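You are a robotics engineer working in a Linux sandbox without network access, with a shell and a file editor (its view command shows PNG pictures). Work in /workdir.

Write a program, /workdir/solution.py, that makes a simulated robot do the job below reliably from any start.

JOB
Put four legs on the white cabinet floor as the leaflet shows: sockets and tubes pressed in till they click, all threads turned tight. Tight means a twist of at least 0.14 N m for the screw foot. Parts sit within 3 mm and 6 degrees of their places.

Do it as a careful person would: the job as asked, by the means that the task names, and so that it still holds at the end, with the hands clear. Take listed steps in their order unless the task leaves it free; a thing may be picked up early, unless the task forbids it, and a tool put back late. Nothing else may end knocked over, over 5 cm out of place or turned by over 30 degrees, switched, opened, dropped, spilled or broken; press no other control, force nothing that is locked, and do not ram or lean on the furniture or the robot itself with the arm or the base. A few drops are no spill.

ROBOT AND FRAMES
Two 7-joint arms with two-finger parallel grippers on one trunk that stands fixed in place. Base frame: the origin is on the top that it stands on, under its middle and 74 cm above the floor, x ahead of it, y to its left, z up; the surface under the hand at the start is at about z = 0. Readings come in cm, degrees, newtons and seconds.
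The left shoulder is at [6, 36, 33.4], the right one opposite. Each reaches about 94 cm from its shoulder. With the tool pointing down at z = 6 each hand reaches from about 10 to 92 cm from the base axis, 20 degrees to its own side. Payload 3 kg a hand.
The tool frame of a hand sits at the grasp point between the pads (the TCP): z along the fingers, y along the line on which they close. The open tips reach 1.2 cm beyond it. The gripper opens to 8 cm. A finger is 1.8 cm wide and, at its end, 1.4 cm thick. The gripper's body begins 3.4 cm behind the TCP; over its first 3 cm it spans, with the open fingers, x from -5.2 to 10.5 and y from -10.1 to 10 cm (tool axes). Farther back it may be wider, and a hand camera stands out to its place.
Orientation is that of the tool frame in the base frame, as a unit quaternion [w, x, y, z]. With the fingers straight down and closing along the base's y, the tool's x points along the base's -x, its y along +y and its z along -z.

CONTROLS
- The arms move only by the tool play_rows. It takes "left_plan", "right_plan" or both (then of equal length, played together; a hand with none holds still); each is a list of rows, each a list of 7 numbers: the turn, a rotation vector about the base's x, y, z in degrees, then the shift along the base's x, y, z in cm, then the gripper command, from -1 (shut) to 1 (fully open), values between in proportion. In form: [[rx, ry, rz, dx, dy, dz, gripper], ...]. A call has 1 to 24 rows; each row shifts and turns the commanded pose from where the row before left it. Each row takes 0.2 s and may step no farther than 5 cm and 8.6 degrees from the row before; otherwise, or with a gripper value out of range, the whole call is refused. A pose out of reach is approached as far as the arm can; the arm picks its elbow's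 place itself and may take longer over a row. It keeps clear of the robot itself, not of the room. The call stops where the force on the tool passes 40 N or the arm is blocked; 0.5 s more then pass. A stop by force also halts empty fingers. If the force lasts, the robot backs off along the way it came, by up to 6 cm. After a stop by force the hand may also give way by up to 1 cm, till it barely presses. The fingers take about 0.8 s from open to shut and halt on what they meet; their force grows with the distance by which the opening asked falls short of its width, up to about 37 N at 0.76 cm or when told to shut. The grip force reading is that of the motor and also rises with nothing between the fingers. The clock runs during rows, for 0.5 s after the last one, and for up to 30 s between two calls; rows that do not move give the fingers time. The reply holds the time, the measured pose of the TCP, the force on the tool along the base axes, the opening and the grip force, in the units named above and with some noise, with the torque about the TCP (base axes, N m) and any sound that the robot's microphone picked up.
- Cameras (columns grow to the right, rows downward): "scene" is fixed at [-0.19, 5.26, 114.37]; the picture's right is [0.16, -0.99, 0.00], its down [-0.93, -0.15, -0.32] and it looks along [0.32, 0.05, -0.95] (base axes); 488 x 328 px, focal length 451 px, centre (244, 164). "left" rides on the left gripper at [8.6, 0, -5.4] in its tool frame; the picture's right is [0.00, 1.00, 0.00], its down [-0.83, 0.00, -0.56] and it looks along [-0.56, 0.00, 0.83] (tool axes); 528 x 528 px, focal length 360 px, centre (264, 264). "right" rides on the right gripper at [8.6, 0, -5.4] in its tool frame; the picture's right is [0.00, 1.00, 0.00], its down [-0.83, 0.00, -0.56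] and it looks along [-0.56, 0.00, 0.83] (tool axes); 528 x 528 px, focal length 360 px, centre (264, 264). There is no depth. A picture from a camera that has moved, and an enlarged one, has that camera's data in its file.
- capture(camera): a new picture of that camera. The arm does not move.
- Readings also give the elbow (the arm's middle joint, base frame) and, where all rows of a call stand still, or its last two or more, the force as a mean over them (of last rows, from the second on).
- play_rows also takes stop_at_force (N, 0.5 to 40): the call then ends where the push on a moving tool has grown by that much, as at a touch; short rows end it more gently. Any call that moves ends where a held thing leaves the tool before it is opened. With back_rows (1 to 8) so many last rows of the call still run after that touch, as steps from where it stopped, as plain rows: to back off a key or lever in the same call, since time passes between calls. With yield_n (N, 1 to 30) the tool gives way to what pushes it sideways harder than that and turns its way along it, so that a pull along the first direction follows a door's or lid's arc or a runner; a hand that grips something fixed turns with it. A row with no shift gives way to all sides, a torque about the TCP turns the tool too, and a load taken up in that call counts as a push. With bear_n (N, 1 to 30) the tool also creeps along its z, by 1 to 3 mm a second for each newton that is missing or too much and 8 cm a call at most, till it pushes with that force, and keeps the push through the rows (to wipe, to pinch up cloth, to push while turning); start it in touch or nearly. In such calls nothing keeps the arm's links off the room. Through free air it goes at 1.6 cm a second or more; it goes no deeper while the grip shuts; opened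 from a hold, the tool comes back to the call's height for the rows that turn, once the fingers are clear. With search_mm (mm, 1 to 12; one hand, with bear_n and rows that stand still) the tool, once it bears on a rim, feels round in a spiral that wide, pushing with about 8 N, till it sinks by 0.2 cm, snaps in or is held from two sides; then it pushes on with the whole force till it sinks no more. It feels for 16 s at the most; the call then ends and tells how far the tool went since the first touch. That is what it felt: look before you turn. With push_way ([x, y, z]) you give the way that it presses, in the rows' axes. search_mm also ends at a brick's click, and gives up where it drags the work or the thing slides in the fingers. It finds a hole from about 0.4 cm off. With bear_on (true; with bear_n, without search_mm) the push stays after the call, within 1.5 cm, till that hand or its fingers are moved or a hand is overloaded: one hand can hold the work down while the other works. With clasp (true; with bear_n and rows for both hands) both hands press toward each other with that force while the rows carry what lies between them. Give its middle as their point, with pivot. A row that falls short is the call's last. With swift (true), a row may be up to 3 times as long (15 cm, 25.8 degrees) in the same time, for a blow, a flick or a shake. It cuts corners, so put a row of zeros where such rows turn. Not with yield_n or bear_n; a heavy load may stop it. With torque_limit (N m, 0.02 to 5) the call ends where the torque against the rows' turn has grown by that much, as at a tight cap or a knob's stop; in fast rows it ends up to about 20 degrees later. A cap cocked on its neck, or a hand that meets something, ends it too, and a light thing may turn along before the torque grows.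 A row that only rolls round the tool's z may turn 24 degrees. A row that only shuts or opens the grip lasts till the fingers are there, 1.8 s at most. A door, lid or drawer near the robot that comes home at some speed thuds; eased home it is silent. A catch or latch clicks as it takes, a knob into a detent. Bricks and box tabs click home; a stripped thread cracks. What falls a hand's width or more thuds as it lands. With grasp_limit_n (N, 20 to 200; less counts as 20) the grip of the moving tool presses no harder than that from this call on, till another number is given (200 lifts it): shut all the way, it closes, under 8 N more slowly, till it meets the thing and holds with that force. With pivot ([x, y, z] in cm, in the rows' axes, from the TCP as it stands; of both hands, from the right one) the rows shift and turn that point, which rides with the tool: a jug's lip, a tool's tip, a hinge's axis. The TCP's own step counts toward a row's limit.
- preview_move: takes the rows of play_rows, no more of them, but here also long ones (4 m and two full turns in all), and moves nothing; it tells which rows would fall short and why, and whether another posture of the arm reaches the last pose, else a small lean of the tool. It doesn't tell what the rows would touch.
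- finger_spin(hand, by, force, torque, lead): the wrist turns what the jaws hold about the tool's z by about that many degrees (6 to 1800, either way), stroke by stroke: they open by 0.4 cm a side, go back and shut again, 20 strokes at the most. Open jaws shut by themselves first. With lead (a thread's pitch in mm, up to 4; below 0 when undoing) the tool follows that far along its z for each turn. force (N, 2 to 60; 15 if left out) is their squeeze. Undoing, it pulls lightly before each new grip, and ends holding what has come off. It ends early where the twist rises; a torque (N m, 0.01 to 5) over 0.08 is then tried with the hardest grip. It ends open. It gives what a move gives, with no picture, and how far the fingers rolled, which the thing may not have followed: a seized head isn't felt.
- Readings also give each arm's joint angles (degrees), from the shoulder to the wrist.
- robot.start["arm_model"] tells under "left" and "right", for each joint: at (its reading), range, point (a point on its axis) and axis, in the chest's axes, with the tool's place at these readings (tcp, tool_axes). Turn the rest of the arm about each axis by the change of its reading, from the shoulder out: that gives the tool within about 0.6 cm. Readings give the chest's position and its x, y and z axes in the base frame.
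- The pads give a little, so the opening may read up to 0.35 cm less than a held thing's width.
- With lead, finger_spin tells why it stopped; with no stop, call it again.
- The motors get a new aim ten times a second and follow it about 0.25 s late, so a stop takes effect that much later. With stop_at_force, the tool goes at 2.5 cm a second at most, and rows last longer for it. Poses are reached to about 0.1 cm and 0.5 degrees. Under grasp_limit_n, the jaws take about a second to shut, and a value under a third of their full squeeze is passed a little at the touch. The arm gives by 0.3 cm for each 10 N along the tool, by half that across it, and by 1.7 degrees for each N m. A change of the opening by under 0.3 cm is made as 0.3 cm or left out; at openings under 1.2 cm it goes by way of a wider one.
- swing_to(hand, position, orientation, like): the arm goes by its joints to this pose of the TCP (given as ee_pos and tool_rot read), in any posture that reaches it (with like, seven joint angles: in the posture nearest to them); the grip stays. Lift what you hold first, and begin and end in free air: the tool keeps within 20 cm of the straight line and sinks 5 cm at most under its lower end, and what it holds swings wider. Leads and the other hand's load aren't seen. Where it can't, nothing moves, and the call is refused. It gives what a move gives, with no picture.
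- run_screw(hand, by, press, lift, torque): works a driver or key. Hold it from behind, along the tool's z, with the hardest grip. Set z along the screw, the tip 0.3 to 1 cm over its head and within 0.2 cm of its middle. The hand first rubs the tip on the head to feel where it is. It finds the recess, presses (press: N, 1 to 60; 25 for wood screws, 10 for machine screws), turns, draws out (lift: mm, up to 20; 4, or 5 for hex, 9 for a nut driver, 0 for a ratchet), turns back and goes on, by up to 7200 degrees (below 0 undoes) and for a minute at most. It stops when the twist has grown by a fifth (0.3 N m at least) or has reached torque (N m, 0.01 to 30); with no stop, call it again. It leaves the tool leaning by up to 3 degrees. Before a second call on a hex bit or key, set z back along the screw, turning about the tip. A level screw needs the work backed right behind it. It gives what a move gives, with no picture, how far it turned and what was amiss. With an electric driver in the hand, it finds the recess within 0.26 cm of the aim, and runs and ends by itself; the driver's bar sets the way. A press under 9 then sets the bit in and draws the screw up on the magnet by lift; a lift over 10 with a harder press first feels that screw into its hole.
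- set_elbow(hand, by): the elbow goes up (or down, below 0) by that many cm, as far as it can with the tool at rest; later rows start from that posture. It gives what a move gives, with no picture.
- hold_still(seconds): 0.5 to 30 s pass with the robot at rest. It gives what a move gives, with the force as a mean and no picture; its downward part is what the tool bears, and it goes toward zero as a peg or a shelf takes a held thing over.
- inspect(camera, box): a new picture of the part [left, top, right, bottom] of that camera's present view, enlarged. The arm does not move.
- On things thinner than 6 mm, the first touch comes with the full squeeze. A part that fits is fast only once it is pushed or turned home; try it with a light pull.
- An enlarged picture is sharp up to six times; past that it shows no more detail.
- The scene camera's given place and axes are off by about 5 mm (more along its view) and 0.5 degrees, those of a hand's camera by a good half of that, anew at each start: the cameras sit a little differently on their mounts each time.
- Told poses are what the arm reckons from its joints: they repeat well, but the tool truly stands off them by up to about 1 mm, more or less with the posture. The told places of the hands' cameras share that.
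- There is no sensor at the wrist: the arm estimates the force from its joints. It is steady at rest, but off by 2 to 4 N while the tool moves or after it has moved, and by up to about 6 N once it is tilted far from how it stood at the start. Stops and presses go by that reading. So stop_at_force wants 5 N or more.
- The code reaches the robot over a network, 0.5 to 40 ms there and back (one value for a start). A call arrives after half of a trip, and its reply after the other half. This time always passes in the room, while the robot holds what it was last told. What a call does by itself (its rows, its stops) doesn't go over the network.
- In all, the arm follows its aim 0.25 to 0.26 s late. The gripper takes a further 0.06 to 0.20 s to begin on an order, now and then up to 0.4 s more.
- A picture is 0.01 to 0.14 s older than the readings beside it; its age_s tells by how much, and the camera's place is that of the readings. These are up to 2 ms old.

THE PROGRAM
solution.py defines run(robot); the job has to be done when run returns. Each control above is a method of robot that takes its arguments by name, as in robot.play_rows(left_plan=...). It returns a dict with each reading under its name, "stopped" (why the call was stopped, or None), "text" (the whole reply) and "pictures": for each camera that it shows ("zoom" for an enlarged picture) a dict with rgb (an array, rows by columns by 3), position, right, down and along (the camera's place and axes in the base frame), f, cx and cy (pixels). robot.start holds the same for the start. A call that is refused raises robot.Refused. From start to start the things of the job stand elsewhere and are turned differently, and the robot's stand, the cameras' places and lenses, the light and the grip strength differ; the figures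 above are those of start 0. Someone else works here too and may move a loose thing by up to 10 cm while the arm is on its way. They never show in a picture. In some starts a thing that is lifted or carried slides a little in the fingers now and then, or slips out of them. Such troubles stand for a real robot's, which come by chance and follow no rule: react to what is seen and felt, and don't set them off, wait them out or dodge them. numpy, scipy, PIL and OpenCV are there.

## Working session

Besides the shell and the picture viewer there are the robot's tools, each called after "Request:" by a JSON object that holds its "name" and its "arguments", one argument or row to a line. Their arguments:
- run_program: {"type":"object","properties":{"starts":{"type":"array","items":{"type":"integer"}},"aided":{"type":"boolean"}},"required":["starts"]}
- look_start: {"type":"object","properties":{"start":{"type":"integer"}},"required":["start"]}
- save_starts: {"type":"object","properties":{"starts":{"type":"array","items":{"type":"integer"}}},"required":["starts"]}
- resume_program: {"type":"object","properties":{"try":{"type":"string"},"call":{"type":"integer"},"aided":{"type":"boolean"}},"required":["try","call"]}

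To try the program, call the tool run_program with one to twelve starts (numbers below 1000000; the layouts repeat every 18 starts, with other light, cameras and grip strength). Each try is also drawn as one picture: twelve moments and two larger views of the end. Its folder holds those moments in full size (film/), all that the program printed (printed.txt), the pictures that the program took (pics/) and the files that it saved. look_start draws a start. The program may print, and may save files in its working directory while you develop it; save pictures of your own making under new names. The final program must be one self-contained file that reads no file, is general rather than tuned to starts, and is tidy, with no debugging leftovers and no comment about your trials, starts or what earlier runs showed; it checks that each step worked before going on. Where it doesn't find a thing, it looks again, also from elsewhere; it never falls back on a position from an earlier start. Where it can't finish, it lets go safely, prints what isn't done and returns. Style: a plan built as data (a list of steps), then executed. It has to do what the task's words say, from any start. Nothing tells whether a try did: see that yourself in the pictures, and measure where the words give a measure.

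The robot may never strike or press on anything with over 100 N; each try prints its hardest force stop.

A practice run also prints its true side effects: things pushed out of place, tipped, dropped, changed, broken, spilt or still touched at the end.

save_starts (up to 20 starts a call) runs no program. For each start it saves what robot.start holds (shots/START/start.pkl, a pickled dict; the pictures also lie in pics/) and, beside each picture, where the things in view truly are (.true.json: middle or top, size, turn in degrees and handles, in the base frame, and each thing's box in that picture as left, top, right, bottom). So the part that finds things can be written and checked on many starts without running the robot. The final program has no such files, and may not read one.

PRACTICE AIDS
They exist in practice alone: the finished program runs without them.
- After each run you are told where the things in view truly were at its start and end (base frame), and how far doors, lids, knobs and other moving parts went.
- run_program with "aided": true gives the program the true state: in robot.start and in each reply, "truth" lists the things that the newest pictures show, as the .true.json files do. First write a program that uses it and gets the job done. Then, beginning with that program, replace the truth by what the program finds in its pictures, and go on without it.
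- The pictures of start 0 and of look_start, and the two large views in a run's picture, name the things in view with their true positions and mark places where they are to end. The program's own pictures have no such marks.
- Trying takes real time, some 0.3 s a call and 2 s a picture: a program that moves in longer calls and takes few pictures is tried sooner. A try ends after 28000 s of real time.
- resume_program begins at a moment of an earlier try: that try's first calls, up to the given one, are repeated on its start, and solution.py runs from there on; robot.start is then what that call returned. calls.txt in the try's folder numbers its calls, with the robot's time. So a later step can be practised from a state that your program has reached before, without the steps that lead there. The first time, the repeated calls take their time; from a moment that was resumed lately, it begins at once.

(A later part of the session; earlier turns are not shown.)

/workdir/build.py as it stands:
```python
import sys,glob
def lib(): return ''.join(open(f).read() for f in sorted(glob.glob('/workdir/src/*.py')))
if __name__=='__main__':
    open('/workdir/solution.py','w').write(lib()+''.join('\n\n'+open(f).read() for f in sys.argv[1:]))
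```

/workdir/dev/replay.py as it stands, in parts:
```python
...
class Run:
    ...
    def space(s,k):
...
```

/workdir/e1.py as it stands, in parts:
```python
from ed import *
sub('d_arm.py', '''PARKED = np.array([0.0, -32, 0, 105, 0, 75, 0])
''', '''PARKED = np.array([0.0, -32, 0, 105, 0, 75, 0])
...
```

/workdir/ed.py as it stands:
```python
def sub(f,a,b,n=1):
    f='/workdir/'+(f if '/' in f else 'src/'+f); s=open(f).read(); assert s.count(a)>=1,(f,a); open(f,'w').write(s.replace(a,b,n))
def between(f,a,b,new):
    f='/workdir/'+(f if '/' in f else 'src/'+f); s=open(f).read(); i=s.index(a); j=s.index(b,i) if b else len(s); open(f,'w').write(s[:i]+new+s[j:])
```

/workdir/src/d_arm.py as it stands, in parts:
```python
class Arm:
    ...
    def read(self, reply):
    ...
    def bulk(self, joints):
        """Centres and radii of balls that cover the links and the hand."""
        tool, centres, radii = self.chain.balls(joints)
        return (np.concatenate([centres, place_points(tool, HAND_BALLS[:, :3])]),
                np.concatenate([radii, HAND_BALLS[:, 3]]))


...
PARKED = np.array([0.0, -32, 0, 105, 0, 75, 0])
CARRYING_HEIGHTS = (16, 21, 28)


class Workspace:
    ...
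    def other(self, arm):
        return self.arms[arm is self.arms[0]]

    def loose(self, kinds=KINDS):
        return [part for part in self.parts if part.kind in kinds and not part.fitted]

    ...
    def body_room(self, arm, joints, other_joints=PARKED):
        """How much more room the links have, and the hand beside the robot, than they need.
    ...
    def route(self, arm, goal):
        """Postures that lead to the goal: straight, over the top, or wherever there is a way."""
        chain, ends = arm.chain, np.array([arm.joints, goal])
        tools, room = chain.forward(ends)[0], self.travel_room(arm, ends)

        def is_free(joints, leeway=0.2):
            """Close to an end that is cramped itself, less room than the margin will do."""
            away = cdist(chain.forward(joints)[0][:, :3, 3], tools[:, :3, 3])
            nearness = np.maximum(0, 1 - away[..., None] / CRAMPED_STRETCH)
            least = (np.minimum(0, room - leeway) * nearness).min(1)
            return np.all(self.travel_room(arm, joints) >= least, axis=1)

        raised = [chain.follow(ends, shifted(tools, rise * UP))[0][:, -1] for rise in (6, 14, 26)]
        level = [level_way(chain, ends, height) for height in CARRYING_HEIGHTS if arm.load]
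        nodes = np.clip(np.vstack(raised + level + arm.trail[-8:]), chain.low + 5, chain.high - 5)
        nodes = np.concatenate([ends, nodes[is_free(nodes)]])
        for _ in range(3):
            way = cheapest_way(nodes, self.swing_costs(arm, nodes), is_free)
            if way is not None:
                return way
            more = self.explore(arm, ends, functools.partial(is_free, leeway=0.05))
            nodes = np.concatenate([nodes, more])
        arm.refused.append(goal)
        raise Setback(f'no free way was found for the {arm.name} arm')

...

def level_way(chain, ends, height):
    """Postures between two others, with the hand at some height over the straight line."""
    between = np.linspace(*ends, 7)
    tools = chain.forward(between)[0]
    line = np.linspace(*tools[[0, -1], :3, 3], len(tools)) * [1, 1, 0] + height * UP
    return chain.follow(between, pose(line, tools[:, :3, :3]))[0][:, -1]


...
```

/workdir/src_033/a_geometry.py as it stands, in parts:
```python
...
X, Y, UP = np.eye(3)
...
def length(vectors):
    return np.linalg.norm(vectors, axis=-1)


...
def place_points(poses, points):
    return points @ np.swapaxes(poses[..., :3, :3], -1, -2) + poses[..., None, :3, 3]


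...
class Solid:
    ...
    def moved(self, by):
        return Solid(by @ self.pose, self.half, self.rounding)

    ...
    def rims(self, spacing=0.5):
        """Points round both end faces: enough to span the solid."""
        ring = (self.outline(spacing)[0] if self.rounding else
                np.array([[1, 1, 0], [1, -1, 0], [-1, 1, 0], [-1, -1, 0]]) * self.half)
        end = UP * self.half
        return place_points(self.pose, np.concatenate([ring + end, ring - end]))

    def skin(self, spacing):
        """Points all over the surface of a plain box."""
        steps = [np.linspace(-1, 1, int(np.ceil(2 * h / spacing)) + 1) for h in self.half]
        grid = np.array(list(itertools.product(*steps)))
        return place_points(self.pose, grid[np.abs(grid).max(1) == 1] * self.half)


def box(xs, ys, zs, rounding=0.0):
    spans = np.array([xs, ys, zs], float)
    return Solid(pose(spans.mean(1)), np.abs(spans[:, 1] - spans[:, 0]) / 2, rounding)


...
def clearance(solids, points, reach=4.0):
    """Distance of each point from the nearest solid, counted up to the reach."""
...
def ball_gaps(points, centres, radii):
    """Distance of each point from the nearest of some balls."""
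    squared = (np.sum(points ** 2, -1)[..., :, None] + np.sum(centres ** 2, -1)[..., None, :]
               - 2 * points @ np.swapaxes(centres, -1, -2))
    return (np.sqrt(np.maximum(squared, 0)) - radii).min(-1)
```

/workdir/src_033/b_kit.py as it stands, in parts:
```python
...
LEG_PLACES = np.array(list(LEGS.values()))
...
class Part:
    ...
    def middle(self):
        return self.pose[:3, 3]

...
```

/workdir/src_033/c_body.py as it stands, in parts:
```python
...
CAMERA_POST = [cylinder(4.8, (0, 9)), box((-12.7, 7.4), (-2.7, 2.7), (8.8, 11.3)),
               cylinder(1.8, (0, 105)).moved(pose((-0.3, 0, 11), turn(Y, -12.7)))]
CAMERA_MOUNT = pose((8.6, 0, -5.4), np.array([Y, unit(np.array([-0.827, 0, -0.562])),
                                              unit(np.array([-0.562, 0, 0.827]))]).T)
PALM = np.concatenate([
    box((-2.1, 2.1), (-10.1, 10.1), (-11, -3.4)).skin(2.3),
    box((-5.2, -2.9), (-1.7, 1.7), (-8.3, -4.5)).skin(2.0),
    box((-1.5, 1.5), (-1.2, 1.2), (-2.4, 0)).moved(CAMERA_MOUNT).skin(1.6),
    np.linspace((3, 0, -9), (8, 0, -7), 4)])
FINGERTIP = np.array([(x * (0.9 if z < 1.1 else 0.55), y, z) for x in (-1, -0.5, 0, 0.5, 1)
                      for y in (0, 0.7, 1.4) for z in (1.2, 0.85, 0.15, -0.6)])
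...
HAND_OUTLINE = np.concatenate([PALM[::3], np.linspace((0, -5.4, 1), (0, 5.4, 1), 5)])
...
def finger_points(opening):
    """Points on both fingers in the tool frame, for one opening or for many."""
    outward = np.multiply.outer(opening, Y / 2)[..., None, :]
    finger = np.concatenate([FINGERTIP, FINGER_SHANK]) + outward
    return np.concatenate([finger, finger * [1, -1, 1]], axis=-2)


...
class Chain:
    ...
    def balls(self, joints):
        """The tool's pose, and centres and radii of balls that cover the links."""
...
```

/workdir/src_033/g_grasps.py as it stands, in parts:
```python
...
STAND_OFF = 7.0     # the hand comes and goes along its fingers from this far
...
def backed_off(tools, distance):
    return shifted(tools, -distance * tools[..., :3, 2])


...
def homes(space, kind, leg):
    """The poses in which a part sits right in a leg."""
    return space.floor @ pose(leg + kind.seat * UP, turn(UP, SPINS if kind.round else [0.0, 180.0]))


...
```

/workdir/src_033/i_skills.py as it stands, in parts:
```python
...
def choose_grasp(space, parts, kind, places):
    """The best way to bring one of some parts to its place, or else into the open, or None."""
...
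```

```bash
cd /workdir && cat > e2.py <<'E'
from ed import *
sub('d_arm.py', '''CARRYING_HEIGHTS = (16, 21, 28)
''', '''# Where a load may be carried, from the straight line on the bench; the last skirts the leaflet.
LANES = np.array([(0, 0, 16), (0, 0, 21), (0, 0, 28), (-10, 0, 18)])
''')
sub('d_arm.py', "level = [level_way(chain, ends, height) for height in CARRYING_HEIGHTS if arm.load]", "level = [level_way(chain, ends, lane) for lane in LANES if arm.load]")
sub('d_arm.py', '''def level_way(chain, ends, height):
    """Postures between two others, with the hand at some height over the straight line."""''', '''def level_way(chain, ends, lane):
    """Postures between two others that take the hand along a straight and level lane."""''')
sub('d_arm.py', "* [1, 1, 0] + height * UP", "* [1, 1, 0] + lane")
E
python e2.py && OMP_NUM_THREADS=1 timeout 550 python t_carry.py; grep -n -B8 -A3 "did not close" runs/032_start136/log.txt | cut -c1-220
```

```text
032_start128 76 left tube L 94 D 61 zmax 28 inland 10/10 dq 89 n 5 cpu 3.0 [23. 51.  9.] [21. -9. 16.] [-14.  51.  89. -24.  34. -23. -77.]
032_start137 137 right tube L 133 D 72 zmax 21 inland -6/5 dq 200 n 5 cpu 11.7 [ -3. -10.   9.] [ 60. -46.  13.] [-112.   82.  -34.  -30.  176.   44.  200.]
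287
[[ 13.7  13.3  12.   10.   10.3  22.6   1.    0. ]
 [ 26.6  24.7  16.   15.4  16.3  41.9   1.    0.1]
 [ 40.7  37.8  17.2  21.7  21.7  65.1   2.    0.1]
 [ 56.1  52.7  20.   21.7  21.7 100.3   2.    0.2]
 [ 66.8  61.1  21.   21.7  21.7 133.2   3.    0.5]
 [ 76.9  69.7  21.1  21.7  21.7 167.    4.    0.8]
 [133.2  90.1  28.   21.7  21.7 209.3   5.   11.7]]
[ -7.9 -47.5 -46.7] [76.8 71.1  0. ]
66- 266.0    next_grasp -> left socket [ 19.02 -33.     2.88] t22 q0.70 ASIDE c8.5 w3.9 z1.8 s0.5 p-45 slant23 o6.1 (2.1s cpu)
67- 281.1    recognise -> (np.True_, [36, 37], 'socket [ 18.98 -33.06   2.81] t21 q0.93', 'err [-0.02  0.04  0.01] tilt 21.2/22', 'last 0.84') (0.3s cpu)
68- 291.6    recognise -> (np.True_, [36, 37, 38], 'socket [ 18.97 -33.06   2.83] t22 q0.87', 'err [-0.03  0.04  0.03] tilt 22.0/22', 'last 0.92') (0.5s cpu)
69- 291.6   pick_up left socket [ 18.97 -33.06   2.83] t22 q0.87 ASIDE c8.9 w3.9 z1.8 s0.5 p-45 slant23 o6.1
70- 296.6    SHORT pick_up left [-0.44 -0.2  -1.15] [ 32.  65.  53.  91. -35.  43. -74.]
71- 297.4    SHORT settle_at left [-0.44 -0.2  -1.17] [ 32.  65.  53.  91. -35.  43. -74.]
72- 298.1    SHORT settle_at left [-0.44 -0.2  -1.17] [ 32.  65.  53.  91. -35.  43. -74.]
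73- 298.9    SHORT settle_at left [-0.44 -0.2  -1.17] [ 32.  65.  53.  91. -35.  43. -74.]
74: 302.9    SETBACK in pick_up : the fingers did not close on the socket as planned view 38 call 191
75- 302.9  survey 
76- 341.5   note_parts -> views [39, 40, 41, 42, 43, 44, 45, 46, 47, 48, 49, 50]
77-            socket [ 19.02 -33.1    2.76] t24 q0.86
```

```bash
cd /workdir && grep -H "SHORT" runs/03[12]_start*/log.txt | grep -v settle_at | sed 's/runs\///; s/\/log.txt//' | cut -c1-170; cat > t_short.py <<'E'
exec(open('/workdir/dev/replay.py').read())
np.set_printoptions(suppress=True,precision=1,linewidth=200)
r=Run('032_start136'); w=r.space(38); arm=w.arms[0]; other=w.arms[1]
q=np.array([ 32.,65,53,91,-35,43,-74])
tool,c,rad=arm.chain.balls(q); print(tool[:3,3],tool[:3,2],tool[:3,1], other.joints)
for name,sol in (('post',CAMERA_POST),('own',arm.base),('other',other.base)):
    g=clearance(sol,c,reach=20)-rad; print(name,'links',g[8:].min(),8+g[8:].argmin(),'palm',clearance(sol,place_points(tool,PALM),reach=20).min(),'outline',clearance(sol,place_points(tool,HAND_OUTLINE),reach=20).min(),'fing',clearance(sol,place_points(tool,finger_points(6.1)),reach=20).min())
oc,orad=other.bulk(other.joints)
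g=ball_gaps(c,oc,orad)-rad; print('arms',g.min(),g.argmin(),c[g.argmin()], ball_gaps(place_points(tool,PALM),oc,orad).min())
print(w.body_room(arm,q))
E
python t_short.py
```

```text
031_start114: 738.4    SHORT draw_back left [-0.   -0.64  0.35] [ 38.  54.  39.  82. -26. 116.  13.]
031_start115: 759.9    SHORT draw_back left [ 0.03 -0.01  0.46] [ 18.  34.  57. 115. -38.  52. -99.]
031_start117: 585.8    SHORT draw_back left [-0.1  -0.5   0.45] [  8.  34.  55. 104. -35.  74. -12.]
031_start122:1458.5    SHORT draw_back right [ 0.05 -0.1   0.44] [ 25.  20.  44. 124. -11.  29. -27.]
031_start125: 611.9    SHORT draw_back right [0.27 0.13 0.39] [  9.   3.  37. 134.  -3.  43.   5.]
032_start130: 396.3    SHORT push_in left [ 0.03  0.05 -0.55] [ 98.  32. -45. 151. -71.  56. -12.]
032_start130: 401.3    SHORT draw_back left [-0.04 -0.14  0.77] [103.  26. -39. 151. -62.  63. -15.]
032_start131: 350.9    SHORT push_in left [ 0.02  0.13 -1.04] [ 69.  22.  -3. 137.   3.  20. -26.]
032_start131: 355.7    SHORT draw_back left [ 0.   -0.17  1.1 ] [ 70.  13.  -3. 139.   1.  28. -24.]
032_start136: 204.0    SHORT push_in right [-0.01 -0.03 -1.09] [ 36.  38.  16. 108.   6.  42.  60.]
032_start136: 208.9    SHORT draw_back right [0.43 0.3  1.6 ] [ 35.  32.  16. 109.   7.  47.  61.]
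032_start136: 296.6    SHORT pick_up left [-0.44 -0.2  -1.15] [ 32.  65.  53.  91. -35.  43. -74.]
032_start137: 661.0    SHORT push_in right [-0.01  0.08 -0.94] [ 16.  36.  29. 117.  69.  45.  41.]
032_start137: 666.1    SHORT draw_back right [ 0.19 -0.12  1.11] [ 11.  31.  27. 120.  66.  51.  42.]
032_start137: 828.0    SHORT shove left [-0.31  0.22 -0.27] [ 29.  36.  43. 137.   6.  50.  38.]
032_start138: 233.7    SHORT push_in right [ 0.03 -0.03 -1.17] [  29.   47.   33.  114.  -86.    4. -137.]
032_start138: 238.3    SHORT draw_back right [-0.04  0.09  1.28] [  21.   38.   38.  124.  -80.    3. -143.]
032_start142: 401.4    SHORT push_in right [-0.01 -0.03 -1.23] [ 48.  41.  16.  94. -35.  47. -80.]
032_start142: 406.1    SHORT draw_back right [-0.07 -0.05  1.18] [ 48.  36.  18.  96. -33.  52. -81.]
[ 19.6 -33.2   7. ] [-0.4 -0.2 -0.9] [ 0.3 -0.9  0.1] [  0.1 -32.2  -0.1 105.2  -0.1  74.8  -0.1]
post links 13.7 8 palm 20.0 outline 20.0 fing 20.0
own links 13.7 8 palm 20.0 outline 20.0 fing 20.0
other links 8.330839903233509 32 palm 4.171962137090292 outline 5.9334578650374254 fing 5.214922019106547
arms 5.1694755329554045 28 [ 19.4 -20.7  27.1] 5.235391763906592
1.533457865037425
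```

```bash
cd /workdir && cat >> t_short.py <<'E'
g=clearance(other.base,place_points(tool,PALM),reach=20); i=np.argsort(g)[:8]; print(np.c_[PALM[i],place_points(tool,PALM)[i],g[i]], len(PALM))
E
python t_short.py | tail -9; cat t_reach.py | head -50; cat t_dry.py | head -60; grep -n "HAND_OUTLINE" src/*.py
```

```text
1.533457865037425
[[ -5.2  -1.7  -4.5  16.1 -32.2  13.    4.2]
 [ -5.2   0.   -4.5  16.6 -33.8  13.1   4.2]
 [ -5.2   1.7  -4.5  17.1 -35.4  13.3   4.5]
 [ -5.2  -1.7  -6.4  16.7 -31.8  14.8   5. ]
 [ -5.2   0.   -6.4  17.3 -33.4  14.9   5. ]
 [ -4.   -1.7  -4.5  17.1 -31.9  12.6   5.2]
 [ -4.    0.   -4.5  17.6 -33.5  12.7   5.3]
 [ -5.2   1.7  -6.4  17.8 -35.   15.    5.3]] 182
"""t_reach.py KIND TILT N [seed] [touch] : how often is a part that landed at random graspable"""
import build,sys; exec(build.lib()); exec(open('dev/data.py').read())
def land(w,kind,tilt,rng,touch):
    while True:
        R=turn(UP,rng.uniform(0,360))@turn(X,float(tilt))
        xy=np.array([rng.uniform(8,68),rng.uniform(-55,55),0])
        low=(kind.points@R[2]).min()
        for h in (0,1.5,3.3):
            P=pose(xy+(h-low+0.02)*UP,R)
            S=lambda P:np.concatenate([place_points(P,kind.points),place_points(P,kind.points*[1,1,.33]),place_points(P,kind.points*[1,1,-.33])])
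            obs=w.obstacles()
            if clearance(obs,S(P)).min()>0 and clearance([TABLE]+w.furniture[:2],xy[None]+h*UP).min()<0.05: break
        else: continue
        if touch:
            d=np.cross(R[:,2],UP)*rng.choice([-1,1]) if kind is TUBE and tilt==90 else turn(UP,rng.uniform(0,360))[:,0]
            for s in range(int(touch/0.2)):
                Q=shifted(P,0.2*d)
                if h and clearance([TABLE]+w.furniture[:2],Q[None,:3,3]*[1,1,0]+h*UP).min()>0.05:
                    Q=shifted(Q,2.2*d); h2=1.5 if clearance(w.furniture[:2],Q[None,:3,3]*[1,1,0]+1.5*UP).min()<0.05 else 0
                    Q=shifted(Q,(h2-h)*UP)
                    if clearance(obs,S(Q)).min()>0: h=h2
                    else: break
                if clearance(obs,S(Q)).min()<=0: break
                P=Q
        if w.bench.distance(P[:3,3]*[1,1,0]-20*UP)<-2: return Part(kind,P,quality=1)
def setup(i,kind,rng):
    w=world(DATA[i%8]); n=rng.integers(0,4)
    order=list(KINDS); k=order.index(kind); keep=[p for p in w.parts if order.index(p.kind)>k]
    w.parts=keep+[Part(q,homes(w,q,leg)[0],True) for q in order[:k+1] for j,leg in enumerate(LEG_PLACES) if q is not kind or j<n]
    return w,homes(w,kind,LEG_PLACES[n])
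def case(name,tilt,i,seed,touch):
    kind=[k for k in KINDS if k.name==name][0]; rng=np.random.default_rng([seed,i]); w,places=setup(i,kind,rng); p=land(w,kind,tilt,rng,touch); w.parts.append(p)
    return w,p,places
if __name__=='__main__':
    name,tilt,N=sys.argv[1],int(sys.argv[2]),int(sys.argv[3]); seed=int(sys.argv[4]); touch=float(sys.argv[5]); bad=0
    for i in (range(N) if N else map(int,sys.argv[6].split(","))):
        w,p,places=case(name,tilt,i,seed,touch); t0=time.time()
        m=p.middle.copy(); out=[]
        for n in range(4):
            g=choose_grasp(w,[p],p.kind,places)
            if not g or g.stroke is None: break
            out.append('SHOVE c%.1f %s %s'%(g.cost,g.stroke[:2],g.posture.round())); p.pose=shifted(p.pose,g.stroke)
        bad+=not g or g.stroke is not None
        if not g or out or g.cost>13 or len(sys.argv)>6: print(i,m,'axis',p.pose[:3,2],'floor',w.floor[:2,3].round(),out,g and g.stroke is None and (g.arm.name,g.fitting,float(g.width),gdesc(g),g.posture.round().tolist()),'%.0fs'%(time.time()-t0),flush=True)
    print(name,tilt,'ungraspable',bad,'of',N)
import build; exec(build.lib()); exec(open('dev/data.py').read())
N=dict(hops=0,ease=0)
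def swing(self,q):
    self.trail.append(self.joints); N['hops']+=1; setq(self,q); return True
def setq(a,q):
    a.joints=q; a.tool=a.chain.forward(q)[0]
    if a.load: a.load.pose=a.tool@a.hold
def move(self,goal,**k):
    if sys._getframe(1).f_code.co_name=='ease': N['ease']+=1
    path,miss=self.chain.follow(self.joints[None],goal[None]); setq(self,path[0,-1])
def open_to(self,wd): self.opening=wd
Arm.swing=swing; Arm.move=move; Arm.open_to=open_to
class V: pass
def take_view(space,arm): v=V(); v.eye=(arm.tool@CAMERA_MOUNT)[:3,3]; return v
def recognise(*a): return True
def look_at_load(*a): return 0
def check_in_place(*a): pass
def pick_up(space,g):
    a=g.arm; a.move(g.part.pose@g.tool); a.opening=g.width; a.load,a.hold=g.part,g.hold; a.move(shifted(a.tool,LIFT*UP))
    if g.cost>7 or not g.fitting: print('   ',g.part.kind.name,g.part.middle.round(),g.arm.name,gdesc(g),'' if g.fitting else 'ASIDE',flush=True)
    N['cost']=N.get('cost',0)+g.cost
def put_in(space,arm,places):
    part=arm.load; t=carry(space,arm,places); arm.move(holding_at(arm,t,0)); draw_back(arm,arm.opening+LET_GO); part.pose=t; part.fitted=part.kind is not FOOT; return part
def fasten(space,part,places):
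    a=stand_over(space,part,places); part.fitted=True; N['screw']=N.get('screw','')+a.name[0]
def shove(space,g):
    print('    SHOVE',g.part.kind.name,g.part.middle.round(),g.arm.name,'cost',round(g.cost,1),g.stroke.round(1),flush=True)
    a=g.arm; s=g.part.pose@g.tool; a.move(s); a.move(shifted(s,g.stroke)); a.move(backed_off(a.tool,STAND_OFF)); g.part.pose=shifted(g.part.pose,g.stroke)
_cg=choose_grasp
def choose_grasp(space,parts,kind,places):
    g=_cg(space,parts,kind,places)
    if g and g.stroke is not None:
        for a in space.arms:
            for p in parts:
                h=plan_grasp(space,a,p,*resting_places(space,a,p),SKEWS,False)
                print('      alt',a.name,h and (round(h.cost,1),gdesc(h)))
    return g
for i in sys.argv[1:]:
    path=DATA[int(i)]; w=world(path); print(i,path[-18:-9],w.floor[:2,3].round(),flush=True); t0=time.time(); N.clear(); N.update(hops=0,ease=0)
    try:
        for a in w.arms: n=len(sweep(w,a)); N['views']=N.get('views',0)+n
        for kind in KINDS:
            for leg in LEGS.values():
                for attempt in range(3):
                    try: fit_part(w,kind,leg,fasten); break
                    except Setback as e: print('   SETBACK',kind.name,leg,e); free_hands(w)
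        for name,leg in LEGS.items(): look_closely(w,w.arms[int(leg[1]<0)],[p for p in w.parts if p.kind is TUBE and stands_in(homes(w,TUBE,leg),p)][0])
        withdraw(w)
    except Setback as e: print('   FAIL',e)
    print('   ',{k:round(v,1) if not isinstance(v,str) else v for k,v in N.items()},'%.0fs'%(time.time()-t0),flush=True)
src/c_body.py:20:HAND_OUTLINE = np.concatenate([PALM[::3], np.linspace((0, -5.4, 1), (0, 5.4, 1), 5)])
src/d_arm.py:169:        hand, other_arm = place_points(tool, HAND_OUTLINE), other.bulk(other_joints)
```

```bash
cd /workdir && cat > t_choice.py <<'E'
exec(open('/workdir/dev/replay.py').read())
np.set_printoptions(suppress=True,precision=0,linewidth=200)
out={}
for path in sorted(glob.glob('/workdir/runs/03[12]_start*')):
    name=path.split('/')[-1]; r=Run(name); seen=set()
    for k,v in enumerate(r.views):
        if v['by']!='reach_for': continue
        w=r.space(k); arm=w.arms[v['arm']=='right']; tip=backed_off(arm.tool,-STAND_OFF)[:3,3]
        p=min(w.loose(),key=lambda p:length(p.middle-tip))
        if clearance([s for a in w.arms for s in a.base],p.middle[None],reach=20)[0]>13 or tuple(p.middle.round()) in seen: continue
        seen.add(tuple(p.middle.round()))
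        n=sum(q.fitted and q.kind is p.kind for q in w.parts); w.misses=[]
        g=choose_grasp(w,[p],p.kind,homes(w,p.kind,LEG_PLACES[min(n,3)]))
        print(name,k,p.kind.name,p.middle,g and (g.arm.name,g.fitting,g.stroke is not None,round(float(g.cost),1)),flush=True)
E
OMP_NUM_THREADS=1 timeout 280 python t_choice.py > c0.txt; cat > e3.py <<'E'
from ed import *
between('c_body.py', 'PALM = np.concatenate([', 'FINGERTIP =', '''HOUSING = box((-2.1, 2.1), (-10.1, 10.1), (-11, -3.4))
PLUG = box((-5.2, -2.9), (-1.7, 1.7), (-8.3, -4.5))
CAMERA = box((-1.5, 1.5), (-1.2, 1.2), (-2.4, 0)).moved(CAMERA_MOUNT)
PALM = np.concatenate([HOUSING.skin(2.3), PLUG.skin(2.0), CAMERA.skin(1.6),
                       np.linspace((3, 0, -9), (8, 0, -7), 4)])
''')
sub('c_body.py', "HAND_OUTLINE = np.concatenate([PALM[::3], np.linspace((0, -5.4, 1), (0, 5.4, 1), 5)])", '''HAND_OUTLINE = np.concatenate([HOUSING.skin(5.1), PLUG.rims(), CAMERA.rims(),
                               np.linspace((0, -5.4, 1), (0, 5.4, 1), 5)])''')
E
python e3.py; OMP_NUM_THREADS=1 timeout 280 python t_choice.py > c1.txt; paste c0.txt <(sed 's/.*\] //' c1.txt)
```

```text
031_start109 34 socket [ 20. -22.   3.] ('left', True, False, 1.6)	('left', True, False, 1.7)
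031_start110 24 socket [23. 26.  4.] ('right', True, False, 1.1)	('right', True, False, 1.1)
031_start110 85 tube [  2. -22.   2.] ('left', False, False, 13.8)	('left', False, False, 13.9)
031_start115 36 socket [ 19. -41.   4.] ('right', True, False, 6.0)	('right', True, False, 6.1)
031_start115 49 socket [ 21. -43.   4.] ('right', True, False, 9.5)	('right', True, False, 10.1)
031_start117 34 socket [ 20. -27.   3.] ('left', True, False, 1.6)	('left', True, False, 1.7)
031_start119 46 socket [ 24. -35.   4.] ('left', True, False, 2.8)	('left', True, False, 2.8)
031_start120 34 socket [ 14. -20.   2.] ('left', False, False, 9.7)	('left', False, False, 9.7)
031_start121 47 socket [ 21. -35.   4.] ('left', True, False, 9.2)	('left', False, False, 9.2)
031_start122 34 socket [ 19. -24.   4.] ('left', True, False, 1.5)	('left', True, False, 1.5)
031_start123 34 socket [ 21. -24.   4.] ('left', True, False, 2.0)	('left', True, False, 2.1)
031_start125 34 socket [ 22. -26.   4.] ('left', True, False, 1.7)	('left', True, False, 1.7)
032_start126 36 socket [ 22. -32.   3.] ('left', True, False, 3.4)	('left', True, False, 3.4)
032_start128 21 socket [23. 26.  4.] ('right', True, False, 1.0)	('right', True, False, 1.0)
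032_start128 46 tube [  2. -23.   2.] ('right', True, False, 23.1)	('right', True, False, 23.6)
032_start128 60 tube [17. 49.  2.] ('left', False, True, 12.5)	('left', False, True, 12.6)
032_start130 36 socket [ 23. -29.   4.] ('left', True, False, 2.5)	('left', True, False, 2.5)
032_start131 36 socket [ 18. -27.   3.] ('left', False, False, 5.3)	('left', False, False, 5.6)
032_start131 62 tube [23. 43.  3.] ('right', True, False, 10.8)	('left', False, False, 10.6)
032_start134 31 socket [ 18. -23.   3.] ('left', True, False, 2.4)	('left', True, False, 2.4)
032_start135 36 socket [ 20. -27.   3.] ('left', True, False, 1.7)	('left', True, False, 1.8)
032_start136 38 socket [ 19. -33.   3.] ('left', False, False, 8.3)	('left', False, False, 10.5)
032_start137 36 socket [ 24. -35.   4.] ('left', True, False, 2.2)	('left', True, False, 2.2)
032_start138 36 socket [ 14. -20.   2.] ('left', False, False, 9.2)	('left', False, False, 9.2)
032_start142 26 socket [ 18. -22.   3.] ('left', True, False, 2.3)	('left', True, False, 2.3)
```

```bash
cd /workdir && (OMP_NUM_THREADS=1 python t_dry.py 0 1 2 3 > d0.txt 2>&1 & OMP_NUM_THREADS=1 python t_dry.py 4 5 6 7 > d1.txt 2>&1; wait); cat d0.txt d1.txt | grep -v "^    [sft][ouo][cbo]" ; python build.py dev/trace.py; awk 'length>100' src/*.py
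```

```text
0 0_start12 [34. 12.]
    {'hops': 134, 'ease': 0, 'views': 12, 'cost': np.float64(73.1), 'screw': 'llrl'} 50s
1 0_start13 [34.  2.]
    {'hops': 128, 'ease': 0, 'views': 12, 'cost': np.float64(48.6), 'screw': 'rllr'} 50s
2 0_start14 [34. 12.]
    {'hops': 126, 'ease': 0, 'views': 12, 'cost': np.float64(38.4), 'screw': 'llrl'} 47s
3 0_start15 [34. 12.]
    {'hops': 126, 'ease': 0, 'views': 12, 'cost': np.float64(49.4), 'screw': 'llrl'} 47s
4 0_start17 [34. 12.]
    {'hops': 123, 'ease': 0, 'views': 12, 'cost': np.float64(44.1), 'screw': 'llrl'} 46s
5 20_start2 [29.  2.]
    {'hops': 138, 'ease': 0, 'views': 12, 'cost': np.float64(71.1), 'screw': 'rlrr'} 72s
6 20_start7 [34. -8.]
      alt left None
      alt right (np.float64(22.7), 'c22.7 z-3.2 s0.5 p75 slant21 o4.8')
      alt left None
      alt right (np.float64(22.7), 'c22.7 z-3.2 s0.5 p75 slant21 o4.8')
    SHOVE tube [ 26. -27.   3.] left cost 10.9 [7. 0. 0.]
    {'hops': 121, 'ease': 0, 'views': 12, 'cost': np.float64(41.2), 'screw': 'rlll'} 59s
7 20_start9 [34.  2.]
    {'hops': 123, 'ease': 0, 'views': 12, 'cost': np.float64(41.4), 'screw': 'rllr'} 42s
```

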